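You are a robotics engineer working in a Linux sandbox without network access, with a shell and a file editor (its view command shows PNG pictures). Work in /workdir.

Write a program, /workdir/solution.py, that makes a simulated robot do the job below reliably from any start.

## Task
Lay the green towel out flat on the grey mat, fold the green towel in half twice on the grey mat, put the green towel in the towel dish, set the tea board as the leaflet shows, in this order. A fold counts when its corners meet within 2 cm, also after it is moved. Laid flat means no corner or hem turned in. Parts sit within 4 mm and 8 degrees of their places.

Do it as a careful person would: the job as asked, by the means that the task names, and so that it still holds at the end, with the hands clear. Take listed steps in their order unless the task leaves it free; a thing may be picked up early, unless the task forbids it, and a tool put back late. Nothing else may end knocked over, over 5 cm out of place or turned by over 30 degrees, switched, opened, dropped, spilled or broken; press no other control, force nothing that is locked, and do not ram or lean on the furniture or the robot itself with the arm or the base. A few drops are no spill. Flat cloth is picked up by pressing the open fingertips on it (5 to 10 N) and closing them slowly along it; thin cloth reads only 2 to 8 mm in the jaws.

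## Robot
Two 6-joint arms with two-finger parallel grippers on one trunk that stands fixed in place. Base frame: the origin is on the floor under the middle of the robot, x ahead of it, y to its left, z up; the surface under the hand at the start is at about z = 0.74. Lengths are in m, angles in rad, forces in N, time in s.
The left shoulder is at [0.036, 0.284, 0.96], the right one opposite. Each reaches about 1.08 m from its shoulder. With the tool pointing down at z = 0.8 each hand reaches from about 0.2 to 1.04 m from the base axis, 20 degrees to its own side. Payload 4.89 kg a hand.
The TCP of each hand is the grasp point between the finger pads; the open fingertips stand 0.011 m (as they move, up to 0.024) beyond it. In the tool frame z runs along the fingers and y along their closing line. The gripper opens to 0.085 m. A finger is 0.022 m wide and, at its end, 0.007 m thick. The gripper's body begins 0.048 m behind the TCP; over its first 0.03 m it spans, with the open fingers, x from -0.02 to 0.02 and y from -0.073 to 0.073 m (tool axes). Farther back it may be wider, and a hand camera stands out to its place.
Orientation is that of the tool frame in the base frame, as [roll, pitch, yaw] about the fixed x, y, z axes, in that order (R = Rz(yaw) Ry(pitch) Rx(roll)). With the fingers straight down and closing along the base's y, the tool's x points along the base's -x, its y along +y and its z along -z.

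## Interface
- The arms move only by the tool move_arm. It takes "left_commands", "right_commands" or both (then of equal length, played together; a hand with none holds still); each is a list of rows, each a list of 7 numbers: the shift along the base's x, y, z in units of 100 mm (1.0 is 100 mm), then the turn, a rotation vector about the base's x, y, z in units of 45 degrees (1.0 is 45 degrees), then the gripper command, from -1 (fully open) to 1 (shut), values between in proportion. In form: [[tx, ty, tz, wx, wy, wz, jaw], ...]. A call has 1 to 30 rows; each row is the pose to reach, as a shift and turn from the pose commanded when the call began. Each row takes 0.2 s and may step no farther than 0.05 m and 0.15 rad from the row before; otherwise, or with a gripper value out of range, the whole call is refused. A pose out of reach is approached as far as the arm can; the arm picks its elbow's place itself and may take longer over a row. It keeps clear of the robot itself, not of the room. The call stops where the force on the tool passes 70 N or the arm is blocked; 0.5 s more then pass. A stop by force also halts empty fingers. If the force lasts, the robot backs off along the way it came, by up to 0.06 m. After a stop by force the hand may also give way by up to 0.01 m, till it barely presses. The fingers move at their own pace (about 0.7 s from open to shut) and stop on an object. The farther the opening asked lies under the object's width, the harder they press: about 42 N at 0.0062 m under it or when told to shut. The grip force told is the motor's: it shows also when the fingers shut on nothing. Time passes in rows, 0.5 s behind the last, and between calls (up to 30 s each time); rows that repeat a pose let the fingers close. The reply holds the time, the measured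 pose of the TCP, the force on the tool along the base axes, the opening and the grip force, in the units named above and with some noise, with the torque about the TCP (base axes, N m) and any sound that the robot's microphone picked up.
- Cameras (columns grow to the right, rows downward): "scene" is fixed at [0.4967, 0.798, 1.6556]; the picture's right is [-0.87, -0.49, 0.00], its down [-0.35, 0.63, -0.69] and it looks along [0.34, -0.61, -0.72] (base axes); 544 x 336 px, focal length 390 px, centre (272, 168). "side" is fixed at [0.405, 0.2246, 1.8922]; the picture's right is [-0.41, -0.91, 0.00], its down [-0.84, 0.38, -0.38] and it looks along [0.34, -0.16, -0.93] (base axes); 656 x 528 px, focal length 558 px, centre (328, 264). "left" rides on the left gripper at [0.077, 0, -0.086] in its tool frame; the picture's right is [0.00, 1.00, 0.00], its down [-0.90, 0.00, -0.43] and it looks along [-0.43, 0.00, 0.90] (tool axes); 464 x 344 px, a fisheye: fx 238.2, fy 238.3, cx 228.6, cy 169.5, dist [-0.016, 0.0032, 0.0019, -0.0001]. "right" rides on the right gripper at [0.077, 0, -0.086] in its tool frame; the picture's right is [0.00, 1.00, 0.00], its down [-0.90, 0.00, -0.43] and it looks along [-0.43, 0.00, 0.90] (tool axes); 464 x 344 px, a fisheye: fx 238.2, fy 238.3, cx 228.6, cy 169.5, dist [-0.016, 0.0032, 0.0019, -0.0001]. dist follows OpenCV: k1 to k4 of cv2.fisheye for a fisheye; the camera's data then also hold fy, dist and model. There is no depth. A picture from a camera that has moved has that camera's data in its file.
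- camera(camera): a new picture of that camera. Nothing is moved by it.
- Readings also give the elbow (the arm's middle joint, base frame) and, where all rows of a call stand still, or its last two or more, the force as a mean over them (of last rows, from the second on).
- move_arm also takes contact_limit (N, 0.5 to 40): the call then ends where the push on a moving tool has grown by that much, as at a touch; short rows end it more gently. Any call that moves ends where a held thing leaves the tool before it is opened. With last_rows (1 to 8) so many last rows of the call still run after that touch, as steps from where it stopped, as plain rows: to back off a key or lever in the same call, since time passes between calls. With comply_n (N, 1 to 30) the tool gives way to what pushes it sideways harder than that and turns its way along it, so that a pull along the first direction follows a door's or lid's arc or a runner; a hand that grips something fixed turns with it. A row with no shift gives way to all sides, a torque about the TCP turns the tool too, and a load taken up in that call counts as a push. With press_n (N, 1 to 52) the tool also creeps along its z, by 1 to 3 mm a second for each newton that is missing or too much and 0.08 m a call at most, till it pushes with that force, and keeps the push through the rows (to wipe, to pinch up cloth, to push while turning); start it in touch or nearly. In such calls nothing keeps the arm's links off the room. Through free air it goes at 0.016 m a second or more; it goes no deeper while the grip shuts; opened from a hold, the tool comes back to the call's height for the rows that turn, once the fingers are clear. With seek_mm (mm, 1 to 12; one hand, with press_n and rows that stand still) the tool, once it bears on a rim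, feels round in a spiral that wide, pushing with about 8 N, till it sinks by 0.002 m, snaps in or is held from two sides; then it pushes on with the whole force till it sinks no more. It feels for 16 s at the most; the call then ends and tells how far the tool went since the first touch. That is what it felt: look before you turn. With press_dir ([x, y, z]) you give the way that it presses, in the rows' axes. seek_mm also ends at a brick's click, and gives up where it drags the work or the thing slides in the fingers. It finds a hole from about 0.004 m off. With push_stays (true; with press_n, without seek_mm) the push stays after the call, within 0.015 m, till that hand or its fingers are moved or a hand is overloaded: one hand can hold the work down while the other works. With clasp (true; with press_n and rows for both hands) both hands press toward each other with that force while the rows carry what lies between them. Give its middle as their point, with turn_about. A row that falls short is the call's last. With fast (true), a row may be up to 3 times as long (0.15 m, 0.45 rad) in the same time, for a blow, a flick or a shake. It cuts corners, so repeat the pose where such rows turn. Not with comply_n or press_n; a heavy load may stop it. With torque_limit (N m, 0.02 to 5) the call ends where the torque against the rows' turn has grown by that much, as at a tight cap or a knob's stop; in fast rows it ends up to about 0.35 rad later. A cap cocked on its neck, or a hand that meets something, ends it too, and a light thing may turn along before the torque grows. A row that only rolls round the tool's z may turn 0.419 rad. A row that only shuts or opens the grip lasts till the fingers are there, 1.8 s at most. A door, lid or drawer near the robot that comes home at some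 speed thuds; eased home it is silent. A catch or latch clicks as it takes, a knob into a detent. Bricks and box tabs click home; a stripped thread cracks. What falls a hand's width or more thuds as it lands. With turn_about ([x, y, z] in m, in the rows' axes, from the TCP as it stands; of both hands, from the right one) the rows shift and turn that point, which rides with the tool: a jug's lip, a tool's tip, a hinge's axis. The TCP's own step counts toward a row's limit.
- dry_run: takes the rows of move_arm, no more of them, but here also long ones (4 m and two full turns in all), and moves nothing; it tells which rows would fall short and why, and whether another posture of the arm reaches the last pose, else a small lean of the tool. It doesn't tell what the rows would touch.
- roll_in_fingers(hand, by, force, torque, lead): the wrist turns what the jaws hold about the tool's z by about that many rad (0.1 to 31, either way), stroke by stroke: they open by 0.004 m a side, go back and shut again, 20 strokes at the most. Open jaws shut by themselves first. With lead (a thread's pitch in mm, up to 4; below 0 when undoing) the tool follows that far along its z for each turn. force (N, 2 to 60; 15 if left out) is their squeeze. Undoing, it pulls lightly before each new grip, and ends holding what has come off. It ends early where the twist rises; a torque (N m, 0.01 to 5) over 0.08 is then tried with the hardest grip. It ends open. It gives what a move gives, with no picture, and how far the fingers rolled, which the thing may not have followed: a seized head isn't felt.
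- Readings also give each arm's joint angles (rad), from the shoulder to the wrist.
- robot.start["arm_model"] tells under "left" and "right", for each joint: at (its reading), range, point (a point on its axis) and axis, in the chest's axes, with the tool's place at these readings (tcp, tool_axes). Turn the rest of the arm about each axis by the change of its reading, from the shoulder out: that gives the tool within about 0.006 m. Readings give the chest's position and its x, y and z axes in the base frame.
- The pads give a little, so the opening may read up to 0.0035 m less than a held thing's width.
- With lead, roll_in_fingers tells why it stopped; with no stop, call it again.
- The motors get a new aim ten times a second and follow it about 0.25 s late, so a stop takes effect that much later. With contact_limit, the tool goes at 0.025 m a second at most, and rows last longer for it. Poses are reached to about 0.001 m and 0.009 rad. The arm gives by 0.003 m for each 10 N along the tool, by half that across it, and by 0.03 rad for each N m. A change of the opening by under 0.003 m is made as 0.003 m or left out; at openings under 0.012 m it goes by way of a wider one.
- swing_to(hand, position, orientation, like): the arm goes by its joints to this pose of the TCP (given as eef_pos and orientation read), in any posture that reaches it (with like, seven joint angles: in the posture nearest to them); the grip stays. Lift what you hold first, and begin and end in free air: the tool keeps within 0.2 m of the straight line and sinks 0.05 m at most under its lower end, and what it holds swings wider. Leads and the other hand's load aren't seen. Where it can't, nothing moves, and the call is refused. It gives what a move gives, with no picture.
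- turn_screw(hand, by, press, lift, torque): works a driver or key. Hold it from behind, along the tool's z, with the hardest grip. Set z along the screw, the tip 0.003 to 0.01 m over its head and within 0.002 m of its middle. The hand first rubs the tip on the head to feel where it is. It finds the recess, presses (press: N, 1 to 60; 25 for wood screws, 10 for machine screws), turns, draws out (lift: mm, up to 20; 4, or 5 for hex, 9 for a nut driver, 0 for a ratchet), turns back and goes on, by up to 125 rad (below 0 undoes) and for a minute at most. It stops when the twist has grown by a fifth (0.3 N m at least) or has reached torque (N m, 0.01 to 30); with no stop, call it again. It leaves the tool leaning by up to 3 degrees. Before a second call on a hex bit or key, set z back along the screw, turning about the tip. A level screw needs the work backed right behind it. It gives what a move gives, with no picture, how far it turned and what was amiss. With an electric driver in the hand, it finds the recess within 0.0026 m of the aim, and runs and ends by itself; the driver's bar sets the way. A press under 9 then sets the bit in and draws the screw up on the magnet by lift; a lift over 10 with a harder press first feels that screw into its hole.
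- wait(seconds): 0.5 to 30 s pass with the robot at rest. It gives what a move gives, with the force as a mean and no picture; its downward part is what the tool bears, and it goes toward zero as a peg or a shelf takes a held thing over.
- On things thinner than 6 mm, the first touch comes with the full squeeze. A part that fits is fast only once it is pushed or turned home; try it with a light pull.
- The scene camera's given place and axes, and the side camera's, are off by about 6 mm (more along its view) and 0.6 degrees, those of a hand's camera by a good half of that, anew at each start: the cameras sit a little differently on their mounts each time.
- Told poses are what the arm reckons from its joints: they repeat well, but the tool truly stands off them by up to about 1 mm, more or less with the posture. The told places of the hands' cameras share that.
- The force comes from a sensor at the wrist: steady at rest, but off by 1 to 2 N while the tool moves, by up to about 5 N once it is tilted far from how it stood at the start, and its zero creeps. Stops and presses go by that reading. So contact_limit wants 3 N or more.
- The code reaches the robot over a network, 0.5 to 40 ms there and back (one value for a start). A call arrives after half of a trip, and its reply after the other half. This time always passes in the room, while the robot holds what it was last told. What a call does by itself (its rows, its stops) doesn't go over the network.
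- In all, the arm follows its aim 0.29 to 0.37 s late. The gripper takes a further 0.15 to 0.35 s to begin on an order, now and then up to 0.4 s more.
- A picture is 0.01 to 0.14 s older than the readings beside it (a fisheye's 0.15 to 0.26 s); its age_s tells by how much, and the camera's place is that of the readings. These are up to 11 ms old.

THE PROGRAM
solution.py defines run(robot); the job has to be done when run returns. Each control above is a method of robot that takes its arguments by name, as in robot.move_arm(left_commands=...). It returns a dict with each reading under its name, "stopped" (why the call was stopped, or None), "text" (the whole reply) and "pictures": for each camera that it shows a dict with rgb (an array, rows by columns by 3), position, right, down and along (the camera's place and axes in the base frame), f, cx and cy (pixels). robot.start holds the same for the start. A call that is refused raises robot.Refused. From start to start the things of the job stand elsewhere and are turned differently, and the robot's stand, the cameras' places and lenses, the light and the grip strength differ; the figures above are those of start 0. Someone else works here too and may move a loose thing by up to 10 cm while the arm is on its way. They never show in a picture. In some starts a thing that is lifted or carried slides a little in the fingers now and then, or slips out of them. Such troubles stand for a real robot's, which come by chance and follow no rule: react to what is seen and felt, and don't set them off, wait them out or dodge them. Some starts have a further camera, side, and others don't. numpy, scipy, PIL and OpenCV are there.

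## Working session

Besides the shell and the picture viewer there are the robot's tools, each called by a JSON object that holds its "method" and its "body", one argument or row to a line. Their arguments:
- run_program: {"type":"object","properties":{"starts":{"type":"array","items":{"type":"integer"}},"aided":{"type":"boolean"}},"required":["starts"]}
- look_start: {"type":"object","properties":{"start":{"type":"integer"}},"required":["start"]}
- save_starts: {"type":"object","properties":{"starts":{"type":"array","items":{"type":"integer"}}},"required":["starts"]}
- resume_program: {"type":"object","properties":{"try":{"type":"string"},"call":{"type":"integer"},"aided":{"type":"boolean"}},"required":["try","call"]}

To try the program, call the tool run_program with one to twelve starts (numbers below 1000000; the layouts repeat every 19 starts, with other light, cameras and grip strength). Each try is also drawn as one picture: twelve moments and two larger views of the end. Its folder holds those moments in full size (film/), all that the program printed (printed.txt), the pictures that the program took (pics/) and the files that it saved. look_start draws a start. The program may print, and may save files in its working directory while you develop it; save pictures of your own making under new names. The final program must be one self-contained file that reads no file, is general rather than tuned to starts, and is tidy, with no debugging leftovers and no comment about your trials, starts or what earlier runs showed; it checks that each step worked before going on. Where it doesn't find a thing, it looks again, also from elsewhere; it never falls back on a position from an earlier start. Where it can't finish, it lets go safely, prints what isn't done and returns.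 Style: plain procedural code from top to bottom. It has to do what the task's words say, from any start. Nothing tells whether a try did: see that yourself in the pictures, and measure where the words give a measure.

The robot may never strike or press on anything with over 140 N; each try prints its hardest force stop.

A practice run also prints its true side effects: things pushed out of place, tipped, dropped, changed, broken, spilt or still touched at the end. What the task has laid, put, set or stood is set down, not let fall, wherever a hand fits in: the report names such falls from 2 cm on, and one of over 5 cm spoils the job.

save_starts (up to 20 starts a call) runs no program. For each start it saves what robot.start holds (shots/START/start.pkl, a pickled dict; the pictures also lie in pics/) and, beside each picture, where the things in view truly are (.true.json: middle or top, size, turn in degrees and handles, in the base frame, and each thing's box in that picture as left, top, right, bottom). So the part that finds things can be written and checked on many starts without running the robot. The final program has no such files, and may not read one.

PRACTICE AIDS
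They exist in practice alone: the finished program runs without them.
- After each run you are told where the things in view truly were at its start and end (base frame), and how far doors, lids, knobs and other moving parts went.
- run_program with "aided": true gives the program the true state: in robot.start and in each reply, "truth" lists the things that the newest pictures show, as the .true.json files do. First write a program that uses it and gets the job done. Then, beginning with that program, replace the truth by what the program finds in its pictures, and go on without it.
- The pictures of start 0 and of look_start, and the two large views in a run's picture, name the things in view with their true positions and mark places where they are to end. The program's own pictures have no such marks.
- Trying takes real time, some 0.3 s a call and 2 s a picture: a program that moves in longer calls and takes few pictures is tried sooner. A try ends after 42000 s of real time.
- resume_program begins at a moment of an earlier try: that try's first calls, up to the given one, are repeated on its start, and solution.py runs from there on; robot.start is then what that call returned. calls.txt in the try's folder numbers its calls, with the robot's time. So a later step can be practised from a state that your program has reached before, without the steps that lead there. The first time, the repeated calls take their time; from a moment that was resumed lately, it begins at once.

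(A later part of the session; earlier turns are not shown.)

```bash
cd /workdir && cat dev/f5.py && cat dev/tea.py
```

```text
def folded(rim, size, slack, bluntness):
    """The corners of the towel's outline, which has that size and sharp corners if its layers lie on each other."""
    if rim is None:
        raise Trouble("the towel is not where it was laid")
    corners, sides, blunt = measure(rim)
    log("FOLDED", sides.round(3), "blunt %.3f" % blunt, corners.mean(0).round(3))
    if abs(sides - size).sum() > slack or blunt > bluntness:
        raise Trouble("the corners of the folded towel do not meet")
    return corners


def fold_one(corners):
    """Both hands lift the towel by its middle line and lay it down doubled, with the crease toward the robot."""
    ends = {"right": (corners[0] + corners[1]) / 2, "left": (corners[2] + corners[3]) / 2}
    across, least = unit(ends["left"] - ends["right"]), {"left": 0.0, "right": 0.55}
    ends = {h: ends[h] + 0.016 * k * across for h, k in zip(HANDS, (-1, 1))}
    pinch({h: grip(h, ends[h], np.cross(across, UP), angle(-across), least[h]) for h in HANDS}, 0.04)
    if not all(map(holds, HANDS)):
        raise Trouble("the towel's middle line could not be pinched")
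    half = np.linalg.norm(ends["left"] - ends["right"]) / 2

    def both(way, opening=0.0):
        return {h: [tips(h, V(S["mat"][0] + x, S["lane"] + k * half, TOP + z), -np.pi / 2, opening, least=least[h]) for x, z in way]
                for h, k in zip(HANDS, (1, -1))}

    move(**both([(-0.03, 0.12), (0.0, 0.175), (0.035, 0.17)]), step=0.03, hold=4)
    snap("left", "hung")
    move(**both([(0.035, 0.152), (0.015, 0.138), (-0.06, 0.13), (-0.115, 0.075), (-0.16, 0.025), (-0.178, 0.008)]), step=0.025, hold=1)
    snap("left", "placed")
    move(**both([(-0.178, 0.009)], 0.02), hold=3)
    move(**both([(-0.19, 0.012)], 0.04), hold=2)
    snap("left", "opened")
    withdraw()


def bare_margin(corners):
    """The upper layer is drawn toward the crease until a strip of the lower one is bare. Gives the middle of the lower hem."""
    across = unit(corners[3] + corners[2] - corners[1] - corners[0])
    ahead = np.cross(across, UP)
    hem, crease = (corners[1] + corners[2]) / 2, (corners[0] + corners[3]) / 2
    for attempt in range(6):
        view = turn(UP, angle(ahead) + 0.6) @ tool(np.pi, 0.45, np.pi)
        go("left", above("left", 0.84), (lifted(hem, TOP + 0.08) - 0.02 * ahead, view, 0.085), (lifted(hem, TOP + 0.04) - 0.02 * ahead,), hold=2)
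        end, bare, slant = hem_lines(shot("left", "margin"), hem, ahead)
        hem = hem + end * ahead
        if bare > 0.008 - 0.0002 * attempt:
            return hem
        go("left", above("left", 0.84))
        tug(crease + 0.028 * ahead, min(bare - 0.0115, -0.0055) * ahead, force=7 + attempt, opening=0.07)
    raise Trouble("the lower layer's hem could not be bared")


def fold_two(corners, hem):
    """The hands pinch the middle of the crease and of the lower hem, and turn the hanging towel by a quarter.

    They draw it over the table's edge, which combs its layers together, back onto the mat.
    """
    across = unit(corners[3] + corners[2] - corners[1] - corners[0])
    ahead = np.cross(across, UP)
    R = tool(angle(ahead), -0.5, angle(ahead))
    go("left", resting(lifted(hem, TOP + 0.14) + 0.02 * ahead, tool(angle(ahead), -0.25, angle(ahead)), 0.085), resting(lifted(hem, TOP + 0.03), R, 0.085), hold=2)
    ends = {"left": hem + (hem_lines(shot("left", "hem"), hem, ahead)[0] - 0.0015) * ahead, "right": (corners[0] + corners[3]) / 2 + 0.011 * ahead}
    go("left", (lifted(hem, TOP + 0.14) + 0.02 * ahead + 0.03 * across, tool(angle(ahead), -0.25, angle(ahead)), 0.04))
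    go("right", resting(lifted(ends["right"], TOP + 0.075) - 0.03 * ahead - 0.1 * across, grip("right", ends["right"], across, angle(ahead), spare=0.014)[2], 0.04))
    stand({"right": grip("right", ends["right"], across, angle(ahead), spare=0.014)}, 0.04, height=0.05)
    for hands in (HANDS, ["left"], ["left"], ["left"]):
        stand({"left": (ends["left"], across, R)}, 0.04)
        move(**{h: (None,) for h in hands}, hold=2, **pressing(7))
        snap("left", "stood")
        gather(hands, 0.04, lift=0.006)
        if holds("left"):
            break
        ends["left"] = ends["left"] - 0.0015 * ahead
    move(**{h: above(h, pose(h)[0][2] + 0.024) for h in HANDS})
    snap("left", "lifted")
    if not all(map(holds, HANDS)):
        raise Trouble("the folded towel's middle line could not be pinched")
    half, middle = np.linalg.norm(ends["left"] - ends["right"]) / 2 - 0.001, (ends["left"] + ends["right"]) / 2

    def both(way, opening=0.0):
        return {"left": [resting(lifted(p, TOP + z) + half * flat(yaw), tool(yaw, -0.5, yaw), opening) for p, z, yaw in way],
                "right": [tips("right", lifted(p, TOP + z) - half * flat(yaw), yaw, opening) for p, z, yaw in way]}

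    def at(*way):
        return [(V(S["mat"][0] + x, S["edge"] + 0.012 + half, 0), z, np.pi / 2) for x, z in way]

    goal = at((-0.13, 0))[0][0]
    move(**both([(middle + (goal - middle) * shift, z, angle(ahead) * (1 - t) + np.pi / 2 * t) for shift, z, t in
                 ((0.1, 0.075, 0), (0.5, 0.125, 0.1), (0.9, 0.175, 0.3), (1, 0.175, 0.5), (1, 0.175, 0.75), (1, 0.175, 1))]), step=0.03, spin=0.1)
    if not all(map(holds, HANDS)):
        raise Trouble("the towel slipped out of the fingers")
    move(**both(at((-0.29, 0.17), (-0.3, 0.1))), step=0.04, hold=2)
    snap("left", "hung")
    move(**both(at((-0.19, 0.095), (-0.115, 0.055), (-0.065, 0.018), (-0.05, 0.008))), step=0.025, hold=1)
    snap("left", "placed")
    move(**both(at((-0.04, 0.01)), 0.024), hold=4)
    withdraw()


def locate_dish():
    """The dish's middle and its axes, as the left hand sees them."""
    for x, y, z in ((0, -0.3, 0.28), (-0.05, -0.25, 0.35), (-0.05, -0.1, 0.4)):
        go("left", (on_mat(x, y, z), tool(0, 0.3, -0.2), 0.085), hold=2)
        found = find_dish(shot("left", "dishlook"), on_mat(x + 0.05, y))
        if found:
            S["dish"] = found[0], turn(UP, found[1])
            return
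    raise Trouble("the towel dish was not found")


def carry(corners):
    """The left hand gathers the closed corner of the folded towel and draws it over the rim into the dish, all layers trailing."""
    inward = unit(corners[3] - corners[1])
    start = corners[1] + 0.016 * inward
    pinch({"left": grip("left", start, np.cross(UP, inward), angle(inward))}, 0.072, lift=0.004)
    snap("left", "lifted")
    if not holds("left"):
        raise Trouble("the folded towel could not be pinched")
    dish, frame = S["dish"]
    goal, yaw = dish + frame @ [0.068, -0.068, 0], angle(frame @ [-1, 1, 0])
    way = [tips("left", lifted(start + (goal - start) * t, TOP + z), yaw, level=0.75, spare=0.008) for t, z in ((0.04, 0.03), (0.12, 0.05), (0.45, 0.055), (0.8, 0.04), (0.92, 0.025), (1, 0.009))]
    for w in way[:3], way[3:]:
        go("left", *w, step=0.012, hold=1)
        snap("left", "carried"); snap("scene", "carried")
    go("left", (None, None, 0.035), hold=4)
    withdraw(["left"])
    go("left", (lifted(dish, 0.94) + [-0.04, 0.04, 0], tool(0, 0.35, -0.3), 0.085), hold=2)
    corners = folded(outline(shot("left", "dish"), dish, TOP + 0.008, 0.2), TOWEL / 2, 0.021, 0.02)
    if abs((corners - dish) @ frame).max() > DISH / 2 + 0.005:
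        raise Trouble("the towel does not lie inside the dish")


def put_towel_away(hands):
    """Lays the towel out, folds it twice and puts it in the dish."""
    pick_up(hands)
    take_diagonal()
    lay_triangle()
    take_apex()
    lay_sheet()
    fold_one(walk_on())
    hem = bare_margin(folded(survey("one"), (TOWEL / 2, TOWEL), 0.013, 0.012))
    fold_two(box(survey("staggered")), hem)
    locate_dish()
    carry(folded(survey("two"), TOWEL / 2, 0.017, 0.02))


# Each tea thing: its width and height where it is gripped, how far the fingertips reach under that, its radius and its height.
GRIPS = {"teapot": (0.058, 0.027, 0.016, 0.03, 0.052), "strainer": (0.041, 0.034, 0.013, 0.021, 0.039),
         "lid": (0.013, 0.025, 0.0085, 0.022, 0.032), "cup": (0.046, 0.032, 0.02, 0.023, 0.034)}
# The leaflet's steps: the thing, its place on the board, the height of its foot there, what it sits on and the foot of that.
SETTING = (("teapot", (0, 0.0355), BOARD_TOP, "big ring", BOARD_TOP), ("strainer", (0, 0.0355), 0.7785, "teapot", BOARD_TOP),
           ("lid", (0, 0.0355), 0.81, "strainer", 0.7785), ("cup", (0.061, -0.041), BOARD_TOP, "small ring", BOARD_TOP),
           ("cup", (0, -0.041), BOARD_TOP, "small ring", BOARD_TOP), ("cup", (-0.061, -0.041), BOARD_TOP, "small ring", BOARD_TOP))


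def on_board(board, spot, z):
    """The place of a spot on the board, whose first number counts toward the robot's left."""
    middle, frame = board
    return lifted(middle + frame @ [spot[0] * np.sign(frame[1, 0]), spot[1], 0], z)


def facing(yaw, lean):
    """The tool's axes with the camera on the side of yaw and the fingers leaned that way."""
    return tool(yaw + np.pi, lean, yaw)


def gripping(kind, place, yaw, lean):
    span, height, depth = GRIPS[kind][:3]
    R = facing(yaw, lean)
    return place + height * UP + R[:, 2] * ((depth - 0.007 * np.sin(lean)) / np.cos(lean) - tip_length(span)), R


def looking(kind, place, yaw):
    """The waypoint that brings the camera straight over a thing."""
    R = facing(yaw, 0.2)
    return place + (LOOKS[kind][0] + 0.235) * UP - R @ [0.077, 0, -0.086], R


def within_reach(p, R):
    """The right arm gets there, and its forearm stays over this table wherever it is low."""
    end = links("right", p, R)["end"]
    return feasible("right", p, R, 0.008) and (end[1] > S["side"] - 0.005 or end[2] > 1.07)


def posts(kind, place, spout=0.0):
    """Upright cylinders (x, y, top, radius) that enclose a tea thing."""
    radius, top = GRIPS[kind][3:]
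    arms = [place + k * flat(spout) for k in (-0.048, -0.038, 0.038, 0.048)] if kind == "teapot" else []
    return [(*place[:2], place[2] + top, radius)] + [(*p[:2], place[2] + top, 0.007) for p in arms]


def slab(middle, R, size, top):
    """Upright cylinders that fill a flat box."""
    return [(*(middle + R @ [u, v, 0])[:2], top, 0.012) for u in np.linspace(-1, 1, 11) * (size[0] / 2 - 0.01)
            for v in np.linspace(-1, 1, 11) * (size[1] / 2 - 0.01)]


def hand_points(p, R, opening):
    """Points on the outside of the fingers, the gripper's body and the camera."""
    tip, half = tip_length(opening), opening / 2
    finger = ((half, tip), (half + 0.008, tip), (half + 0.009, tip - 0.02), (half + 0.016, tip - 0.035), (half + 0.031, tip - 0.055), (0.07, -0.08))
    body = ((-0.02, -0.048), (-0.04, -0.08), (-0.04, -0.12), (0.05, -0.065), (0.075, -0.06), (0.1, -0.07))
    points = [(x, side * y, z) for x in (-0.012, 0, 0.012) for side in (-1, 1) for y, z in finger]
    return p + np.array(points + [(x, y, z) for y in (-0.025, 0, 0.025) for x, z in body]) @ R.T


def gaps(points, obstacles):
    """How far each point is beside each obstacle, and how far over it."""
    obstacles = np.array(obstacles)
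    return np.linalg.norm(points[:, None, :2] - obstacles[:, :2], axis=-1) - obstacles[:, 3], points[:, None, 2] - obstacles[:, 2]


def carrying(kind, source, goal, yaws, lean, obstacles):
    """Waypoints that take the held thing, upright, clear over whatever is in its way."""
    count = 3 + int(max(np.linalg.norm(goal - source) / 0.015, abs(yaws[1] - yaws[0]) / 0.13))
    rings = ((0.01, 0), (0.023, 0)) + ((0.04, 0.012), (0.055, 0.018)) * (kind == "teapot")
    underside = np.array([radius * flat(a) + height * UP for a in np.arange(0, 6.2, 0.4) for radius, height in rings])
    way, rises = [], []
    for place, yaw in zip(np.linspace(lifted(source, TABLE), lifted(goal, TABLE), count), np.linspace(*yaws, count)):
        way.append(gripping(kind, place, yaw, lean))
        beside, higher = gaps(np.r_[hand_points(*way[-1], GRIPS[kind][0]), place + underside], obstacles)
        rises.append(0.01 - higher[beside < 0.006].min(initial=0.003))
    return [(p + rise * UP, R) for (p, R), rise in zip(way, ndimage.maximum_filter1d(rises, 3))]


def choose_grip(kind, source, base, seat, goal, obstacles, stack, spouts):
    """The hand's yaw at the source and at the goal, and its lean, that leave the most room."""
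    def room(place, shown, at, yaw, lean):
        p, R = gripping(kind, place, yaw, lean)
        free = 0.2 < yaw - heading("right", place) < 2 * np.pi - 0.2
        if not (free and within_reach(p, R) and within_reach(*looking(shown, at, yaw))):
            return -1.0
        return min(0.012, np.maximum(*gaps(hand_points(p, R, GRIPS[kind][0] + 0.012), obstacles)).min())

    options, yaws = [], np.arange(0, 7.1, 0.13)
    for lean in np.arange(0, 0.85, 0.1):
        ends = {yaw: room(goal, seat, base, yaw, lean) for yaw in yaws} if not spouts else None
        for yaw in yaws:
            first, skew = room(source, kind, source, yaw, lean), abs(np.sin(yaw - spouts[0])) if spouts else 0.0
            if first < 0.001 or skew > 0.65:
                continue
            if spouts:
                ends = {end: room(goal, seat, base, end, lean) for end in yaw + wrap(spouts[1] - spouts[0]) + V(-2, 0, 2) * np.pi}
            options += [(min(first, last) + 0.2 * (first + last) - 0.012 * lean - 0.003 * skew - 0.0005 * abs(end - yaw), yaw, end, lean)
                        for end, last in ends.items() if last > 0.001]
    for score, yaw, end, lean in sorted(options, reverse=True)[:300]:
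        way = carrying(kind, source, goal, (yaw, end), lean, obstacles + stack)
        if all(within_reach(*w) for w in way + [(way[-1][0] + 0.05 * UP, way[-1][1])]):
            log("   grip", kind, "yaw %.2f -> %.2f lean %.1f room %.4f %.4f" % (yaw, end, lean, room(source, kind, source, yaw, lean), room(goal, seat, base, end, lean)))
            return yaw, end, lean
    raise Trouble("the hand has no room to grip the " + kind)


def look_for(kind, place, yaw):
    """Looks closely at a thing that should be at that place. Gives its exact middle and the picture."""
    go("right", above("right", 0.89), looking(kind, place, yaw), hold=2)
    pic = shot("right", "close_" + kind.replace(" ", "_"))
    found = find_round(pic, kind, place, place[2], 0.012)
    if not found:
        raise Trouble("the " + kind + " is not where it should be")
    seen = centred(pic, kind, found[0])
    compare(pic, kind, seen, spout_heading(pic, seen) if kind == "teapot" else None)
    return seen, pic


def survey_tea(done):
    """Looks over the tea things, from further places if any is missing. Gives the board and the things that are not yet set."""
    board, things = None, {}
    taken = {k: [spot for name, spot, *_ in done if name == k] for k in GRIPS}
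    loose = {k: sum(name == k for name, *_ in SETTING) - len(taken[k]) for k in GRIPS}
    for x, y, z in ((-0.06, -0.47, 0.28), (-0.1, -0.4, 0.24), (-0.02, -0.55, 0.3), (-0.08, -0.3, 0.3)):
        go("right", above("right", 0.92), (on_mat(x, y, z), facing(np.pi, 0.05), 0.085), hold=2)
        pic = shot("right", "tea")
        board = board or board_frame(pic, on_mat(-0.1, -0.3))
        if board is None:
            continue
        for k in GRIPS:
            for foot in (TABLE, BOARD_TOP):
                for p in find_round(pic, k, on_mat(-0.06, -0.42), foot, 0.3) if len(things.setdefault(k, [])) < loose[k] else []:
                    known = [q for q, _ in things[k]] + [on_board(board, spot, foot) for spot in taken[k]]
                    inside = (abs((p - board[0]) @ board[1])[:2] < V(*BOARD) / 2).all()
                    if all(np.linalg.norm(p - q) > 0.03 for q in known) and inside == (foot > TABLE) and len(things[k]) < loose[k]:
                        things[k].append((p, spout_heading(pic, centred(pic, k, p)) if k == "teapot" else 0.0))
        if all(len(things[k]) == loose[k] for k in GRIPS):
            return board, things
    raise Trouble("the " + (next(k for k in GRIPS if len(things[k]) < loose[k]) if board else "tea board") + " was not found")


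def true_camera():
    """Two opposite looks at the teapot show by how much the right camera's place is still off."""
    place = survey_tea([])[1]["teapot"][0][0]
    yaws = [a for a in np.arange(0.8, 3.0, 0.2) if all(within_reach(*looking("teapot", place, a + k)) for k in (0, np.pi))]
    if yaws:
        (first, pic), (second, _) = (look_for("teapot", place, min(yaws, key=lambda a: abs(a - 1.8)) + k) for k in (0, np.pi))
        S["fix"]["right"][:3] += axes(pic) @ (second - first) / 2


def take_part(kind, place, yaw, lean):
    """Grips a tea thing, after a last look that it still stands there."""
    p, R = gripping(kind, place, yaw, lean)
    span, height, depth, _, top = GRIPS[kind]
    go("right", (lifted(p, pose("right")[0][2]), R, 0.085), (p + (top - height + depth + 0.02) * UP,), hold=2)
    if not find_round(shot("right", "hover_" + kind), kind, place, place[2], 0.005, 0.5):
        raise Trouble("the " + kind + " has been moved")
    go("right", (None, None, max(0.03, span + 0.012)))
    if go("right", (p,), step=0.005, hold=2, contact_limit=5)["stopped"]:
        raise Trouble("the fingers met something beside the " + kind)
    go("right", (p, R, span - 0.007), hold=4); say("gripped")
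    if not squeezes("right"):
        raise Trouble("the fingers missed the " + kind)
    S["laden"] = True


def lower_part(p, R, under):
    """Lowers the held thing till it bears, to that far under p at most. Gives how far over p the hand is then, and the push on it."""
    go("right", (lifted(p, pose("right")[0][2]), R), hold=3)
    free = wrench("right")
    for _ in range(4):
        stopped = go("right", (p - under * UP,), step=0.0015, contact_limit=3.5)["stopped"]
        go("right", (None,), hold=2)
        force, torque = (now - before for now, before in zip(wrench("right"), free))
        high = pose("right")[0][2] - p[2]
        log("   lowered high %.4f" % high, "force", force.round(1), "torque", torque.round(3), "w", width("right"), S["now"]["right_finger_force"])
        if not stopped or force[2] > 1.5 or high < 0.0025:
            break
    return high, torque


def let_go():
    """The fingers open a little and rise off the thing."""
    S["laden"] = False
    go("right", (None, None, min(0.085, width("right") + 0.012)), hold=4)
    go("right", above("right", pose("right")[0][2] + 0.045), step=0.015)


def set_part(step):
    """Does one step of the leaflet, and checks that the thing then sits in its place."""
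    kind, spot, foot, seat, seat_foot = SETTING[step]
    board, things = survey_tea(SETTING[:step])
    middle, frame = board
    source, spout = things[kind].pop(np.argmax([p[1] for p, _ in things[kind]]))
    base, wanted = on_board(board, spot, seat_foot), angle(-frame[:, 0])
    obstacles = slab(middle, frame, BOARD, BOARD_TOP + 0.003) + slab(*S["dish"], (DISH, DISH), TABLE + 0.022)
    obstacles += [post for k in things for p, a in things[k] for post in posts(k, p, a)]
    stack = [post for k, at, z, _, _ in SETTING[:step] for post in posts(k, on_board(board, at, z), wanted)]
    yaw, end, lean = choose_grip(kind, source, base, seat, lifted(base, foot), obstacles + (stack if kind == "cup" else []), stack,
                                 (spout, wanted) if kind == "teapot" else None)
    goal = lifted(look_for(seat, base, end)[0], foot)
    source, pic = look_for(kind, source, yaw)
    turned = wrap(spout_heading(pic, source) - spout) if kind == "teapot" else 0.0
    if abs(turned) > 0.15:
        raise Trouble("the teapot has been turned")
    way = carrying(kind, source, goal, (yaw, end - turned), lean, obstacles + stack)
    take_part(kind, source, yaw, lean)
    go("right", *way, step=0.025, hold=1); say("carried")
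    # The fingertips reach under the strainer's collar, so it sinks the last bit into the teapot by itself.
    short = 0.0095 * (kind == "strainer")
    p, R = gripping(kind, goal + short * UP + turn(UP, end) @ S["nudge"], end - turned, lean)
    high, torque = lower_part(p, R, 0.008 * (not short))
    if abs(high) > 0.003:
        S["nudge"] = S["nudge"] - 0.0012 * turn(UP, -end) @ unit(np.cross(UP, torque))
        go("right", above("right", pose("right")[0][2] + 0.01), *[(p + max(high, 0) * UP, R) for p, R in way[::-1]], step=0.025)
        lower_part(*gripping(kind, source, yaw, lean), 0.008)
        raise Trouble("the " + kind + " did not go into its place")
    let_go()
    sits, pic = look_for(kind, goal, end)
    turned = wrap(spout_heading(pic, sits) - wanted) if step < 3 else 0.0
    log("   SITS", kind, ((sits - goal)[:2] * 1000).round(1), "turned %.1f" % np.degrees(turned))
    if np.linalg.norm(sits - goal) > {"lid": 0.012, "strainer": 0.005}.get(kind, 0.0027) or kind == "teapot" and abs(turned) > 0.08:
        raise Trouble("the " + kind + " does not sit in its place")


def persist(job, tries, *args):
    """Does a job, and does it over after letting go if it goes wrong."""
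    for attempt in range(tries):
        try:
            return job(*args)
        except Trouble as trouble:
            log("   AGAIN", trouble)
            let_go()
            if attempt == tries - 1:
                raise


def set_board():
    persist(true_camera, 3)
    for step in range(len(SETTING)):
        log("STEP", step)
        S["nudge"] = np.zeros(3)
        persist(set_part, 7, step)
```

```bash
cd /workdir && cat dev/see.py dev/tsee.py
```

```text
def plan_view(pic, centre, half, z, res=0.001):
    """The picture laid onto the plane z: columns run along x and rows along y, from centre - half."""
    ticks = np.arange(-half, half, res)
    X, Y = np.meshgrid(centre[0] + ticks, centre[1] + ticks)
    uv = project(pic, np.stack([X, Y, np.full_like(X, z)], -1)).astype(np.float32)
    return cv2.remap(pic["rgb"].astype(np.float32), uv[..., 0], uv[..., 1], cv2.INTER_LINEAR)


def sample(image, uv):
    """The image's values at these pixel places; zero outside it."""
    at = [uv[..., 1], uv[..., 0]]
    if image.ndim == 2:
        return ndimage.map_coordinates(image.astype(np.float32), at, order=1)
    return np.stack([sample(image[..., k], uv) for k in range(3)], -1)


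def balanced(view):
    """Colours relative to the pale table top, which makes up the brightest part of a plan view. Burnt-out colours are filled up."""
    light, burnt = view.sum(-1), view > 247

    def brightest(where):
        low, high = np.percentile(light[where], [85, 97])
        return np.median(view[where & (light >= low) & (light <= high)], 0)

    tint = brightest((light > 30) & ~burnt.any(-1))
    view = view / (tint * (brightest(light > 30) / tint).max())
    return np.where(burnt, view.max(-1, keepdims=True), view)


def find_rectangle(mask, centre, half, res, size, yaws):
    """Middle, yaw and fit (up to 1) of the rectangle of that size that the mask fills best while it leaves its rim free."""
    reach = int((np.hypot(*size) / 2 + 0.02) / res)
    X, Y = np.meshgrid(*[np.arange(-reach, reach + 1) * res] * 2)
    best = (None, 0.0, -1.0)
    for yaw in yaws:
        out = np.maximum(abs(X * np.cos(yaw) + Y * np.sin(yaw)) - size[0] / 2, abs(Y * np.cos(yaw) - X * np.sin(yaw)) - size[1] / 2)
        parts = ((out < 0, 0.5), ((out < 0) & (out > -0.014), 0.5), ((out >= 0) & (out < 0.014), -0.7))
        kernel = sum(part * weight / part.sum() for part, weight in parts)
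        _, fit, _, at = cv2.minMaxLoc(cv2.filter2D(mask.astype(np.float32), -1, kernel, borderType=cv2.BORDER_CONSTANT))
        if fit > best[2]:
            best = (V(*(np.array(at) * res + centre[:2] - half), 0), yaw, fit)
    return best


def find_mat(pic, centre):
    r, g, b = np.moveaxis(balanced(plan_view(pic, centre, 0.55, TOP, 0.004)), -1, 0)
    greys = [(g > 0.3) & (g < 0.88) & (b > cool * r) & (b < 1.4 * r) & (abs(g - r) < 0.12 * g) for cool in (0.95, 1.0, 1.04, 1.08)]
    middle, yaw, fit = max((find_rectangle(grey, centre, 0.55, 0.004, (MAT, MAT), np.arange(-0.2, 0.21, 0.04)) for grey in greys), key=lambda found: found[2])
    log("mat", middle, yaw, fit)
    return (middle, yaw) if fit > 0.6 else None


def find_dish(pic, centre):
    r, g, b = np.moveaxis(balanced(plan_view(pic, centre, 0.3, TOP + 0.017, 0.002)), -1, 0)
    wood = (r > 1.1 * g) & ((g < 0.35) | (r * b > 1.05 * g * g))
    middle, yaw, fit = find_rectangle(wood, centre, 0.3, 0.002, (DISH, DISH), np.arange(-0.78, 0.78, 0.03))
    log("dish", middle, yaw, fit)
    return (middle, yaw) if fit > 0.45 else None


def find_board(pic, centre):
    r, g, b = np.moveaxis(balanced(plan_view(pic, centre, 0.3, TOP + 0.017, 0.002)), -1, 0)
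    wood = (r > 1.1 * g) & (b < 0.78 * g) & (g > 0.35)
    middle, yaw, fit = find_rectangle(wood, centre, 0.3, 0.002, BOARD, np.arange(0, np.pi, 0.04))
    log("board", middle, yaw, fit)
    return (middle, yaw) if fit > 0.4 else None


def mat_edges(pic, middle, yaw, search):
    """Pixels on the mat's four edges, with the number of the edge that each lies on."""
    found = []
    across = np.arange(-search, search, 0.0005)
    for k in range(4):
        out = flat(yaw + k * np.pi / 2)
        points = (lifted(middle, TOP) + np.linspace(-0.19, 0.19, 40)[:, None, None] * np.cross(UP, out)
                  + (MAT / 2 + across)[:, None] * out)
        pixels = project(pic, points)
        for uv, rgb in zip(pixels, sample(pic["rgb"], pixels)):
            light = rgb.mean(1)
            dark, pale = rgb[:8].mean(0) + 1, rgb[-8:].mean(0) + 1
            ratio = dark / pale
            if 0.45 < ratio.mean() < 0.8 and np.ptp(ratio) < 0.12 and light.min() > 0.85 * dark.mean() > 30:
                i = np.argmax(ndimage.gaussian_filter1d(light, 3, order=1))
                if 8 < i < len(across) - 9:
                    found.append((*uv[i], k))
    return np.array(found).reshape(-1, 3)


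def corrected(pic, fix):
    """The picture with its camera shifted and turned on its mount."""
    right, down, along = Rot.from_rotvec(fix[3:6]).as_matrix() @ axes(pic)
    return dict(pic, position=pic["position"] + fix[:3] @ axes(pic), right=right, down=down, along=along)


def calibrate(pics, middle, yaw):
    """How a hand's camera sits on its mount and where the mat lies, from views of the mat's edges."""
    x = np.r_[np.zeros(6), middle[:2], yaw, MAT / 2]
    for search in (0.022, 0.012):
        edges = [mat_edges(corrected(pic, x), x[6:8], x[8], search) for pic in pics]

        def errors(x):
            out = [x[:3] / 0.003, x[3:6] / 0.006, [(x[9] - MAT / 2) / 0.001]]
            for pic, e in zip(pics, edges):
                points = on_plane(corrected(pic, x), e[:, :2], TOP)
                normal = np.stack([np.cos(x[8] + e[:, 2] * np.pi / 2), np.sin(x[8] + e[:, 2] * np.pi / 2)], 1)
                far = np.linalg.norm(points - pic["position"], axis=1)
                out.append((((points[:, :2] - x[6:8]) * normal).sum(1) - x[9]) / (0.002 * far))
            return np.concatenate(out)

        x = optimize.least_squares(errors, x, loss="cauchy", x_scale=0.003).x
    log("calibrated", (x[:6] * 1000).round(1), x[6:].round(4), [len(e) for e in edges], np.median(abs(errors(x))).round(2))
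    return x[:6], V(x[6], x[7], 0), x[8]


def greenness(rgb):
    r, g, b = np.moveaxis(np.asarray(rgb, np.float32), -1, 0)
    return np.minimum(g - r, g - b) / (g + r + 8)


def towel_mask(pic, centre, half, z):
    """The largest green patch of a plan view."""
    mask = greenness(cv2.GaussianBlur(plan_view(pic, centre, half, z), (0, 0), 1.2)) > 0.015
    labels, count = ndimage.label(ndimage.binary_opening(mask, np.ones((3, 3))))
    sizes = np.bincount(labels.ravel())[1:]
    return ndimage.binary_fill_holes(labels == 1 + np.argmax(sizes)) if count and sizes.max() > 4000 else None


def outline(pic, centre, z=TOP + 0.002, half=0.36):
    """The towel's outline on the table as points 1 mm apart, anticlockwise."""
    mask = towel_mask(pic, centre, half, z)
    if mask is None:
        return None
    c = cv2.findContours(mask.astype(np.uint8), cv2.RETR_EXTERNAL, cv2.CHAIN_APPROX_NONE)[0][0][:, 0].astype(float)
    if cv2.contourArea(c.astype(np.float32), True) < 0:
        c = c[::-1]
    c = np.mean([np.roll(c, k, 0) for k in range(-2, 3)], 0)
    s = np.r_[0, np.cumsum(np.linalg.norm(np.roll(c, -1, 0) - c, axis=1))]
    c = np.stack([np.interp(np.arange(0, s[-1]), s[:-1], c[:, k], period=s[-1]) for k in (0, 1)], 1)
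    return c * 0.001 + np.asarray(centre)[:2] - half


def line(points):
    """Middle and direction (from the first to the last point) of a straight line through the points."""
    m = points.mean(0)
    d = np.linalg.svd(points - m, full_matrices=False)[2][0]
    return m, d * np.sign(d @ (points[-1] - points[0]))


def meet(a, b):
    t = np.linalg.solve(np.c_[a[1], -b[1]], b[0] - a[0])
    return a[0] + a[1] * t[0]


def vertices(rim, arm=45):
    """Outward corners of an outline: place, the directions of both sides away from it, and their angle."""
    a, b = rim - np.roll(rim, 14, 0), np.roll(rim, -14, 0) - rim
    bend = np.arctan2(a[:, 0] * b[:, 1] - a[:, 1] * b[:, 0], (a * b).sum(1))
    peak = np.max([np.roll(bend, k) for k in range(-14, 15)], 0)
    out = []
    for i in np.flatnonzero((bend == peak) & (bend > 0.5)):
        before, after = (line(rim[(i + k * np.arange(8, arm)) % len(rim)]) for k in (-1, 1))
        opening = np.arccos(np.clip(before[1] @ after[1], -1, 1))
        p = meet(before, after) if 0.3 < opening < 2.6 else rim[i]
        out.append(dict(p=lifted(p), before=lifted(before[1]), after=lifted(after[1]), angle=opening))
    return out


def box(rim):
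    """Corners of the rectangle that fits an outline: near right, far right, far left, near left."""
    yaw = np.radians((cv2.minAreaRect((rim * 1000).astype(np.float32))[2] + 45) % 90 - 45)
    sides = []
    for k in range(4):
        out = flat(yaw + (k - 1) * np.pi / 2)[:2]
        depth, along = rim @ out, rim @ [-out[1], out[0]]
        near = (depth > depth.max() - 0.03) & (along > along.min() + 0.025) & (along < along.max() - 0.025)
        sides.append((out * (np.median(depth[near]) if near.any() else depth.max()), V(-out[1], out[0])))
    return np.array([lifted(meet(sides[k - 1], sides[k])) for k in range(4)])


def extremes(rim):
    """The outline's own four corners, in the order of box."""
    corners = box(rim)
    ahead = angle(corners[1] - corners[0])
    return np.array([lifted(rim[np.argmax(rim @ flat(ahead + (k - 1.5) * np.pi / 2)[:2])]) for k in range(4)])


def hanging_tip(pics, top):
    """The lowest tip of the towel that hangs from top: the lowest part of the space that is green in all views."""
    ticks = np.arange(-0.15, 0.15, 0.004)
    grid = top + np.stack(np.meshgrid(ticks, ticks, -np.arange(0.04, 0.5, 0.004), indexing="ij"), -1)
    solid = np.ones(grid.shape[:3], bool)
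    core = solid.copy()
    for pic in pics:
        rgb = cv2.GaussianBlur(pic["rgb"].astype(np.float32), (0, 0), 0.8)
        r, g, b = np.moveaxis(rgb / np.median((rgb + 1) / (rgb[..., 1:2] + 1), (0, 1)), -1, 0)
        faint = np.minimum(2 * g - r - b, 2 * np.minimum(g - r, g - b) + 0.05 * g) > 0.05 * g + 0.25
        sure = ndimage.binary_opening(faint & (2 * g - r - b > 0.25 * g + 1), np.ones((3, 3)))
        faint = ndimage.binary_dilation(ndimage.binary_closing(faint, np.ones((5, 5))), iterations=2)
        core[core] = sample(sure, project(pic, grid[core])) > 0.5
        solid[solid] = sample(faint, project(pic, grid[solid])) > 0.4
    labels, count = ndimage.label(core, np.ones((3, 3, 3)))
    sizes = np.bincount(labels.ravel())[1:]
    if not count or sizes.max() < 100:
        return None
    core = np.isin(labels, 1 + np.flatnonzero(sizes > 0.1 * sizes.max()))
    points = grid[ndimage.binary_dilation(core, np.ones((3, 3, 3)), 12, solid)]
    low = points[np.argsort(points[:, 2])[:3]].mean(0)
    return lifted(points[(points[:, 2] < low[2] + 0.011) & (np.linalg.norm(points - low, axis=1) < 0.03)].mean(0), low[2])


def hem_lines(pic, place, ahead):
    """How far ahead of that place the towel ends, and how wide a strip of its lower layer is bare there."""
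    along, steps = np.linspace(-0.04, 0.04, 81), np.arange(-0.036, 0.014, 0.0002)

    def profile(offset, slope):
        points = lifted(place, TOP + 0.001) + along[:, None, None] * np.cross(UP, ahead) + (offset + steps + slope * along[:, None])[..., None] * ahead
        return sample(pic["rgb"], project(pic, points)) + 1

    def strongest(strength, offset):
        found = [(s.max(), steps[s.argmax()] + offset, slope) for slope in np.arange(-0.12, 0.125, 0.01) for s in [strength(profile(offset, slope))]]
        return max(found)

    _, end, slope = strongest(lambda rgb: -ndimage.gaussian_filter1d(greenness(rgb).mean(0), 5, order=1), 0.006)
    _, end, slope = strongest(lambda rgb: -ndimage.gaussian_filter1d(greenness(rgb).mean(0), 4, order=1), end)
    contrast, upper, slant = strongest(lambda rgb: ndimage.gaussian_filter1d(np.log(rgb.sum(-1)).mean(0), 3, order=2) * (steps < -0.003) * (steps > -0.028), end)
    log("   hem end %.4f slope %.2f bare %.4f slant %.2f contrast %.1f" % (end, slope, end - upper, slant - slope, contrast * 1e4))
    return end, (end - upper if contrast > 0.0018 else 0.0), slant - slope


# Each round thing: the height and the radii of the band that shows from above, and its look as rings (shade, from, to, weight).
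LOOKS = {
    "teapot": (0.052, 0.014, 0.021, (("dim", 0, 0.015, 0.6), ("red", 0.019, 0.025, 0.4), ("dim", 0.019, 0.023, -0.6))),
    "strainer": (0.039, 0.014, 0.024, (("steel", 0, 0.019, 1), ("steel", 0.026, 0.032, -0.7), ("blue", 0, 0.02, -1))),
    "lid": (0.009, 0.018, 0.025, (("clay", 0, 0.019, 1), ("clay", 0.033, 0.04, -1), ("dim", 0, 0.015, -0.5))),
    "cup": (0.034, 0.018, 0.026, (("blue", 0, 0.021, 1), ("blue", 0.027, 0.033, -0.7))),
    "big ring": (0.003, 0.019, 0.029, (("line", 0.023, 0.0255, 1), ("line", 0, 0.018, -1), ("wood", 0, 0.018, 0.5), ("any", 0, 0.018, -0.5))),
    "small ring": (0.003, 0.013, 0.023, (("line", 0.017, 0.0195, 1), ("line", 0, 0.013, -1), ("wood", 0, 0.013, 0.5), ("any", 0, 0.013, -0.5))),
}


def shades(pic, centre, z):
    """Masks of a plan view, 0.6 m wide, for the colours of the tea things."""
    r, g, b = np.moveaxis(balanced(cv2.GaussianBlur(plan_view(pic, centre, 0.3, z), (0, 0), 0.8)), -1, 0)
    seen = r + g + b > 0
    return dict(any=np.ones_like(seen), dim=seen & (g < 0.24), red=r > 1.12 * g, blue=(b > 1.18 * g) & (r < 0.9 * g),
                clay=(r > 1.19 * g) & (r * b > 1.06 * g * g) & (g > 0.13),
                steel=(g > 0.05) & (g < 0.55) & (r < 1.25 * g) & (r > 0.88 * g) & (b > 0.8 * g) & (b < 1.2 * g),
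                wood=(r > 1.08 * g) & (b < 0.88 * g) & (g > 0.35), line=g < 0.86 * cv2.morphologyEx(g, cv2.MORPH_CLOSE, np.ones((11, 11))))


def find_round(pic, kind, centre, foot, within, least=0.78):
    """All things of that kind that stand on the height foot within that distance of centre, the best fit first."""
    masks = shades(pic, centre, foot + LOOKS[kind][0])
    radius = np.hypot(*np.mgrid[-42:43, -42:43]) * 0.001
    fit = 0
    for shade, inner, outer, weight in LOOKS[kind][3]:
        band = (radius >= inner) & (radius <= outer)
        fit = fit + cv2.filter2D(masks[shade].astype(np.float32), -1, band * weight / band.sum())
    Y, X = np.mgrid[-300:300, -300:300] * 0.001
    fit = fit * ((np.hypot(X, Y) < within) & (X + centre[0] > S["front"]) & (Y + centre[1] > S["side"]))
    found = []
    while fit.max() > least:
        at = np.unravel_index(fit.argmax(), fit.shape)
        near = np.hypot(X - X[at], Y - Y[at])
        best = (near < 0.008) & (fit > fit[at] - 0.03)
        found.append(V(centre[0] + X[best].mean(), centre[1] + Y[best].mean(), foot))
        log('      found', kind, found[-1].round(4), '%.2f' % fit[at])
        fit[near < 0.04] = 0
    return found


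def centred(pic, kind, place):
    """The exact middle of a round thing: where its edges are sharpest when averaged round the circle."""
    height, inner, outer, _ = LOOKS[kind]
    spokes = np.array([flat(a) for a in np.arange(0, 2 * np.pi, np.pi / 30)])
    points = place + height * UP + np.arange(inner, outer, 0.0003)[:, None, None] * spokes
    image = np.sqrt(pic["rgb"].astype(np.float32))

    def blur(shift):
        profile = sample(image, project(pic, points + lifted(shift) * 0.001)).mean(1)
        return -(ndimage.gaussian_filter1d(profile, 1.5, axis=0, order=1) ** 2).sum()

    shift = optimize.brute(blur, [(-4, 4)] * 2, Ns=9, finish=None)
    return place + 0.001 * lifted(optimize.fmin(blur, shift, xtol=0.03, initial_simplex=shift + [[0, 0], [0.5, 0], [0, 0.5]], disp=False))


def spout_heading(pic, place):
    """The direction of the teapot's spout, which from above is wider, longer and darker than the handle opposite."""
    image = np.log(pic["rgb"][..., 1] + 8.0)
    across = np.linspace(-0.007, 0.007, 29)

    def shadow(a):
        points = place + 0.042 * UP + np.linspace(0.038, 0.054, 12)[:, None, None] * flat(a) + across[:, None] * flat(a + np.pi / 2)
        light = sample(image, project(pic, points)).mean(0)
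        return np.maximum(0, min(light[0], light[-1]) - light)

    a = max(np.arange(0, np.pi, 0.03), key=lambda a: sum(shadow(a + k) @ (0.007 - abs(across)) for k in (0, np.pi)))
    ends = [shadow(a) + 1e-6, shadow(a + np.pi) + 1e-6]
    log('      spout widths %.1f %.1f' % (ends[0].sum(), ends[1].sum()))
    return a + sum(end @ across / end.sum() for end in ends) / 0.09 + np.pi * (ends[1].sum() > ends[0].sum())


def board_frame(pic, centre):
    """The tea board's middle and its axes: along the row of small rings, and from that row toward the big ring."""
    found = find_board(pic, centre)
    rings = find_round(pic, "small ring", found[0], BOARD_TOP, 0.1) if found else []
    if not rings:
        return None
    middle, along = found[0], flat(found[1])
    if len(rings) > 1:
        along = lifted(line(np.array([centred(pic, "small ring", ring) for ring in rings]))[1])
    return middle, turn(UP, angle(along) + np.pi * (np.cross(along, rings[0] - middle)[2] > 0))
```

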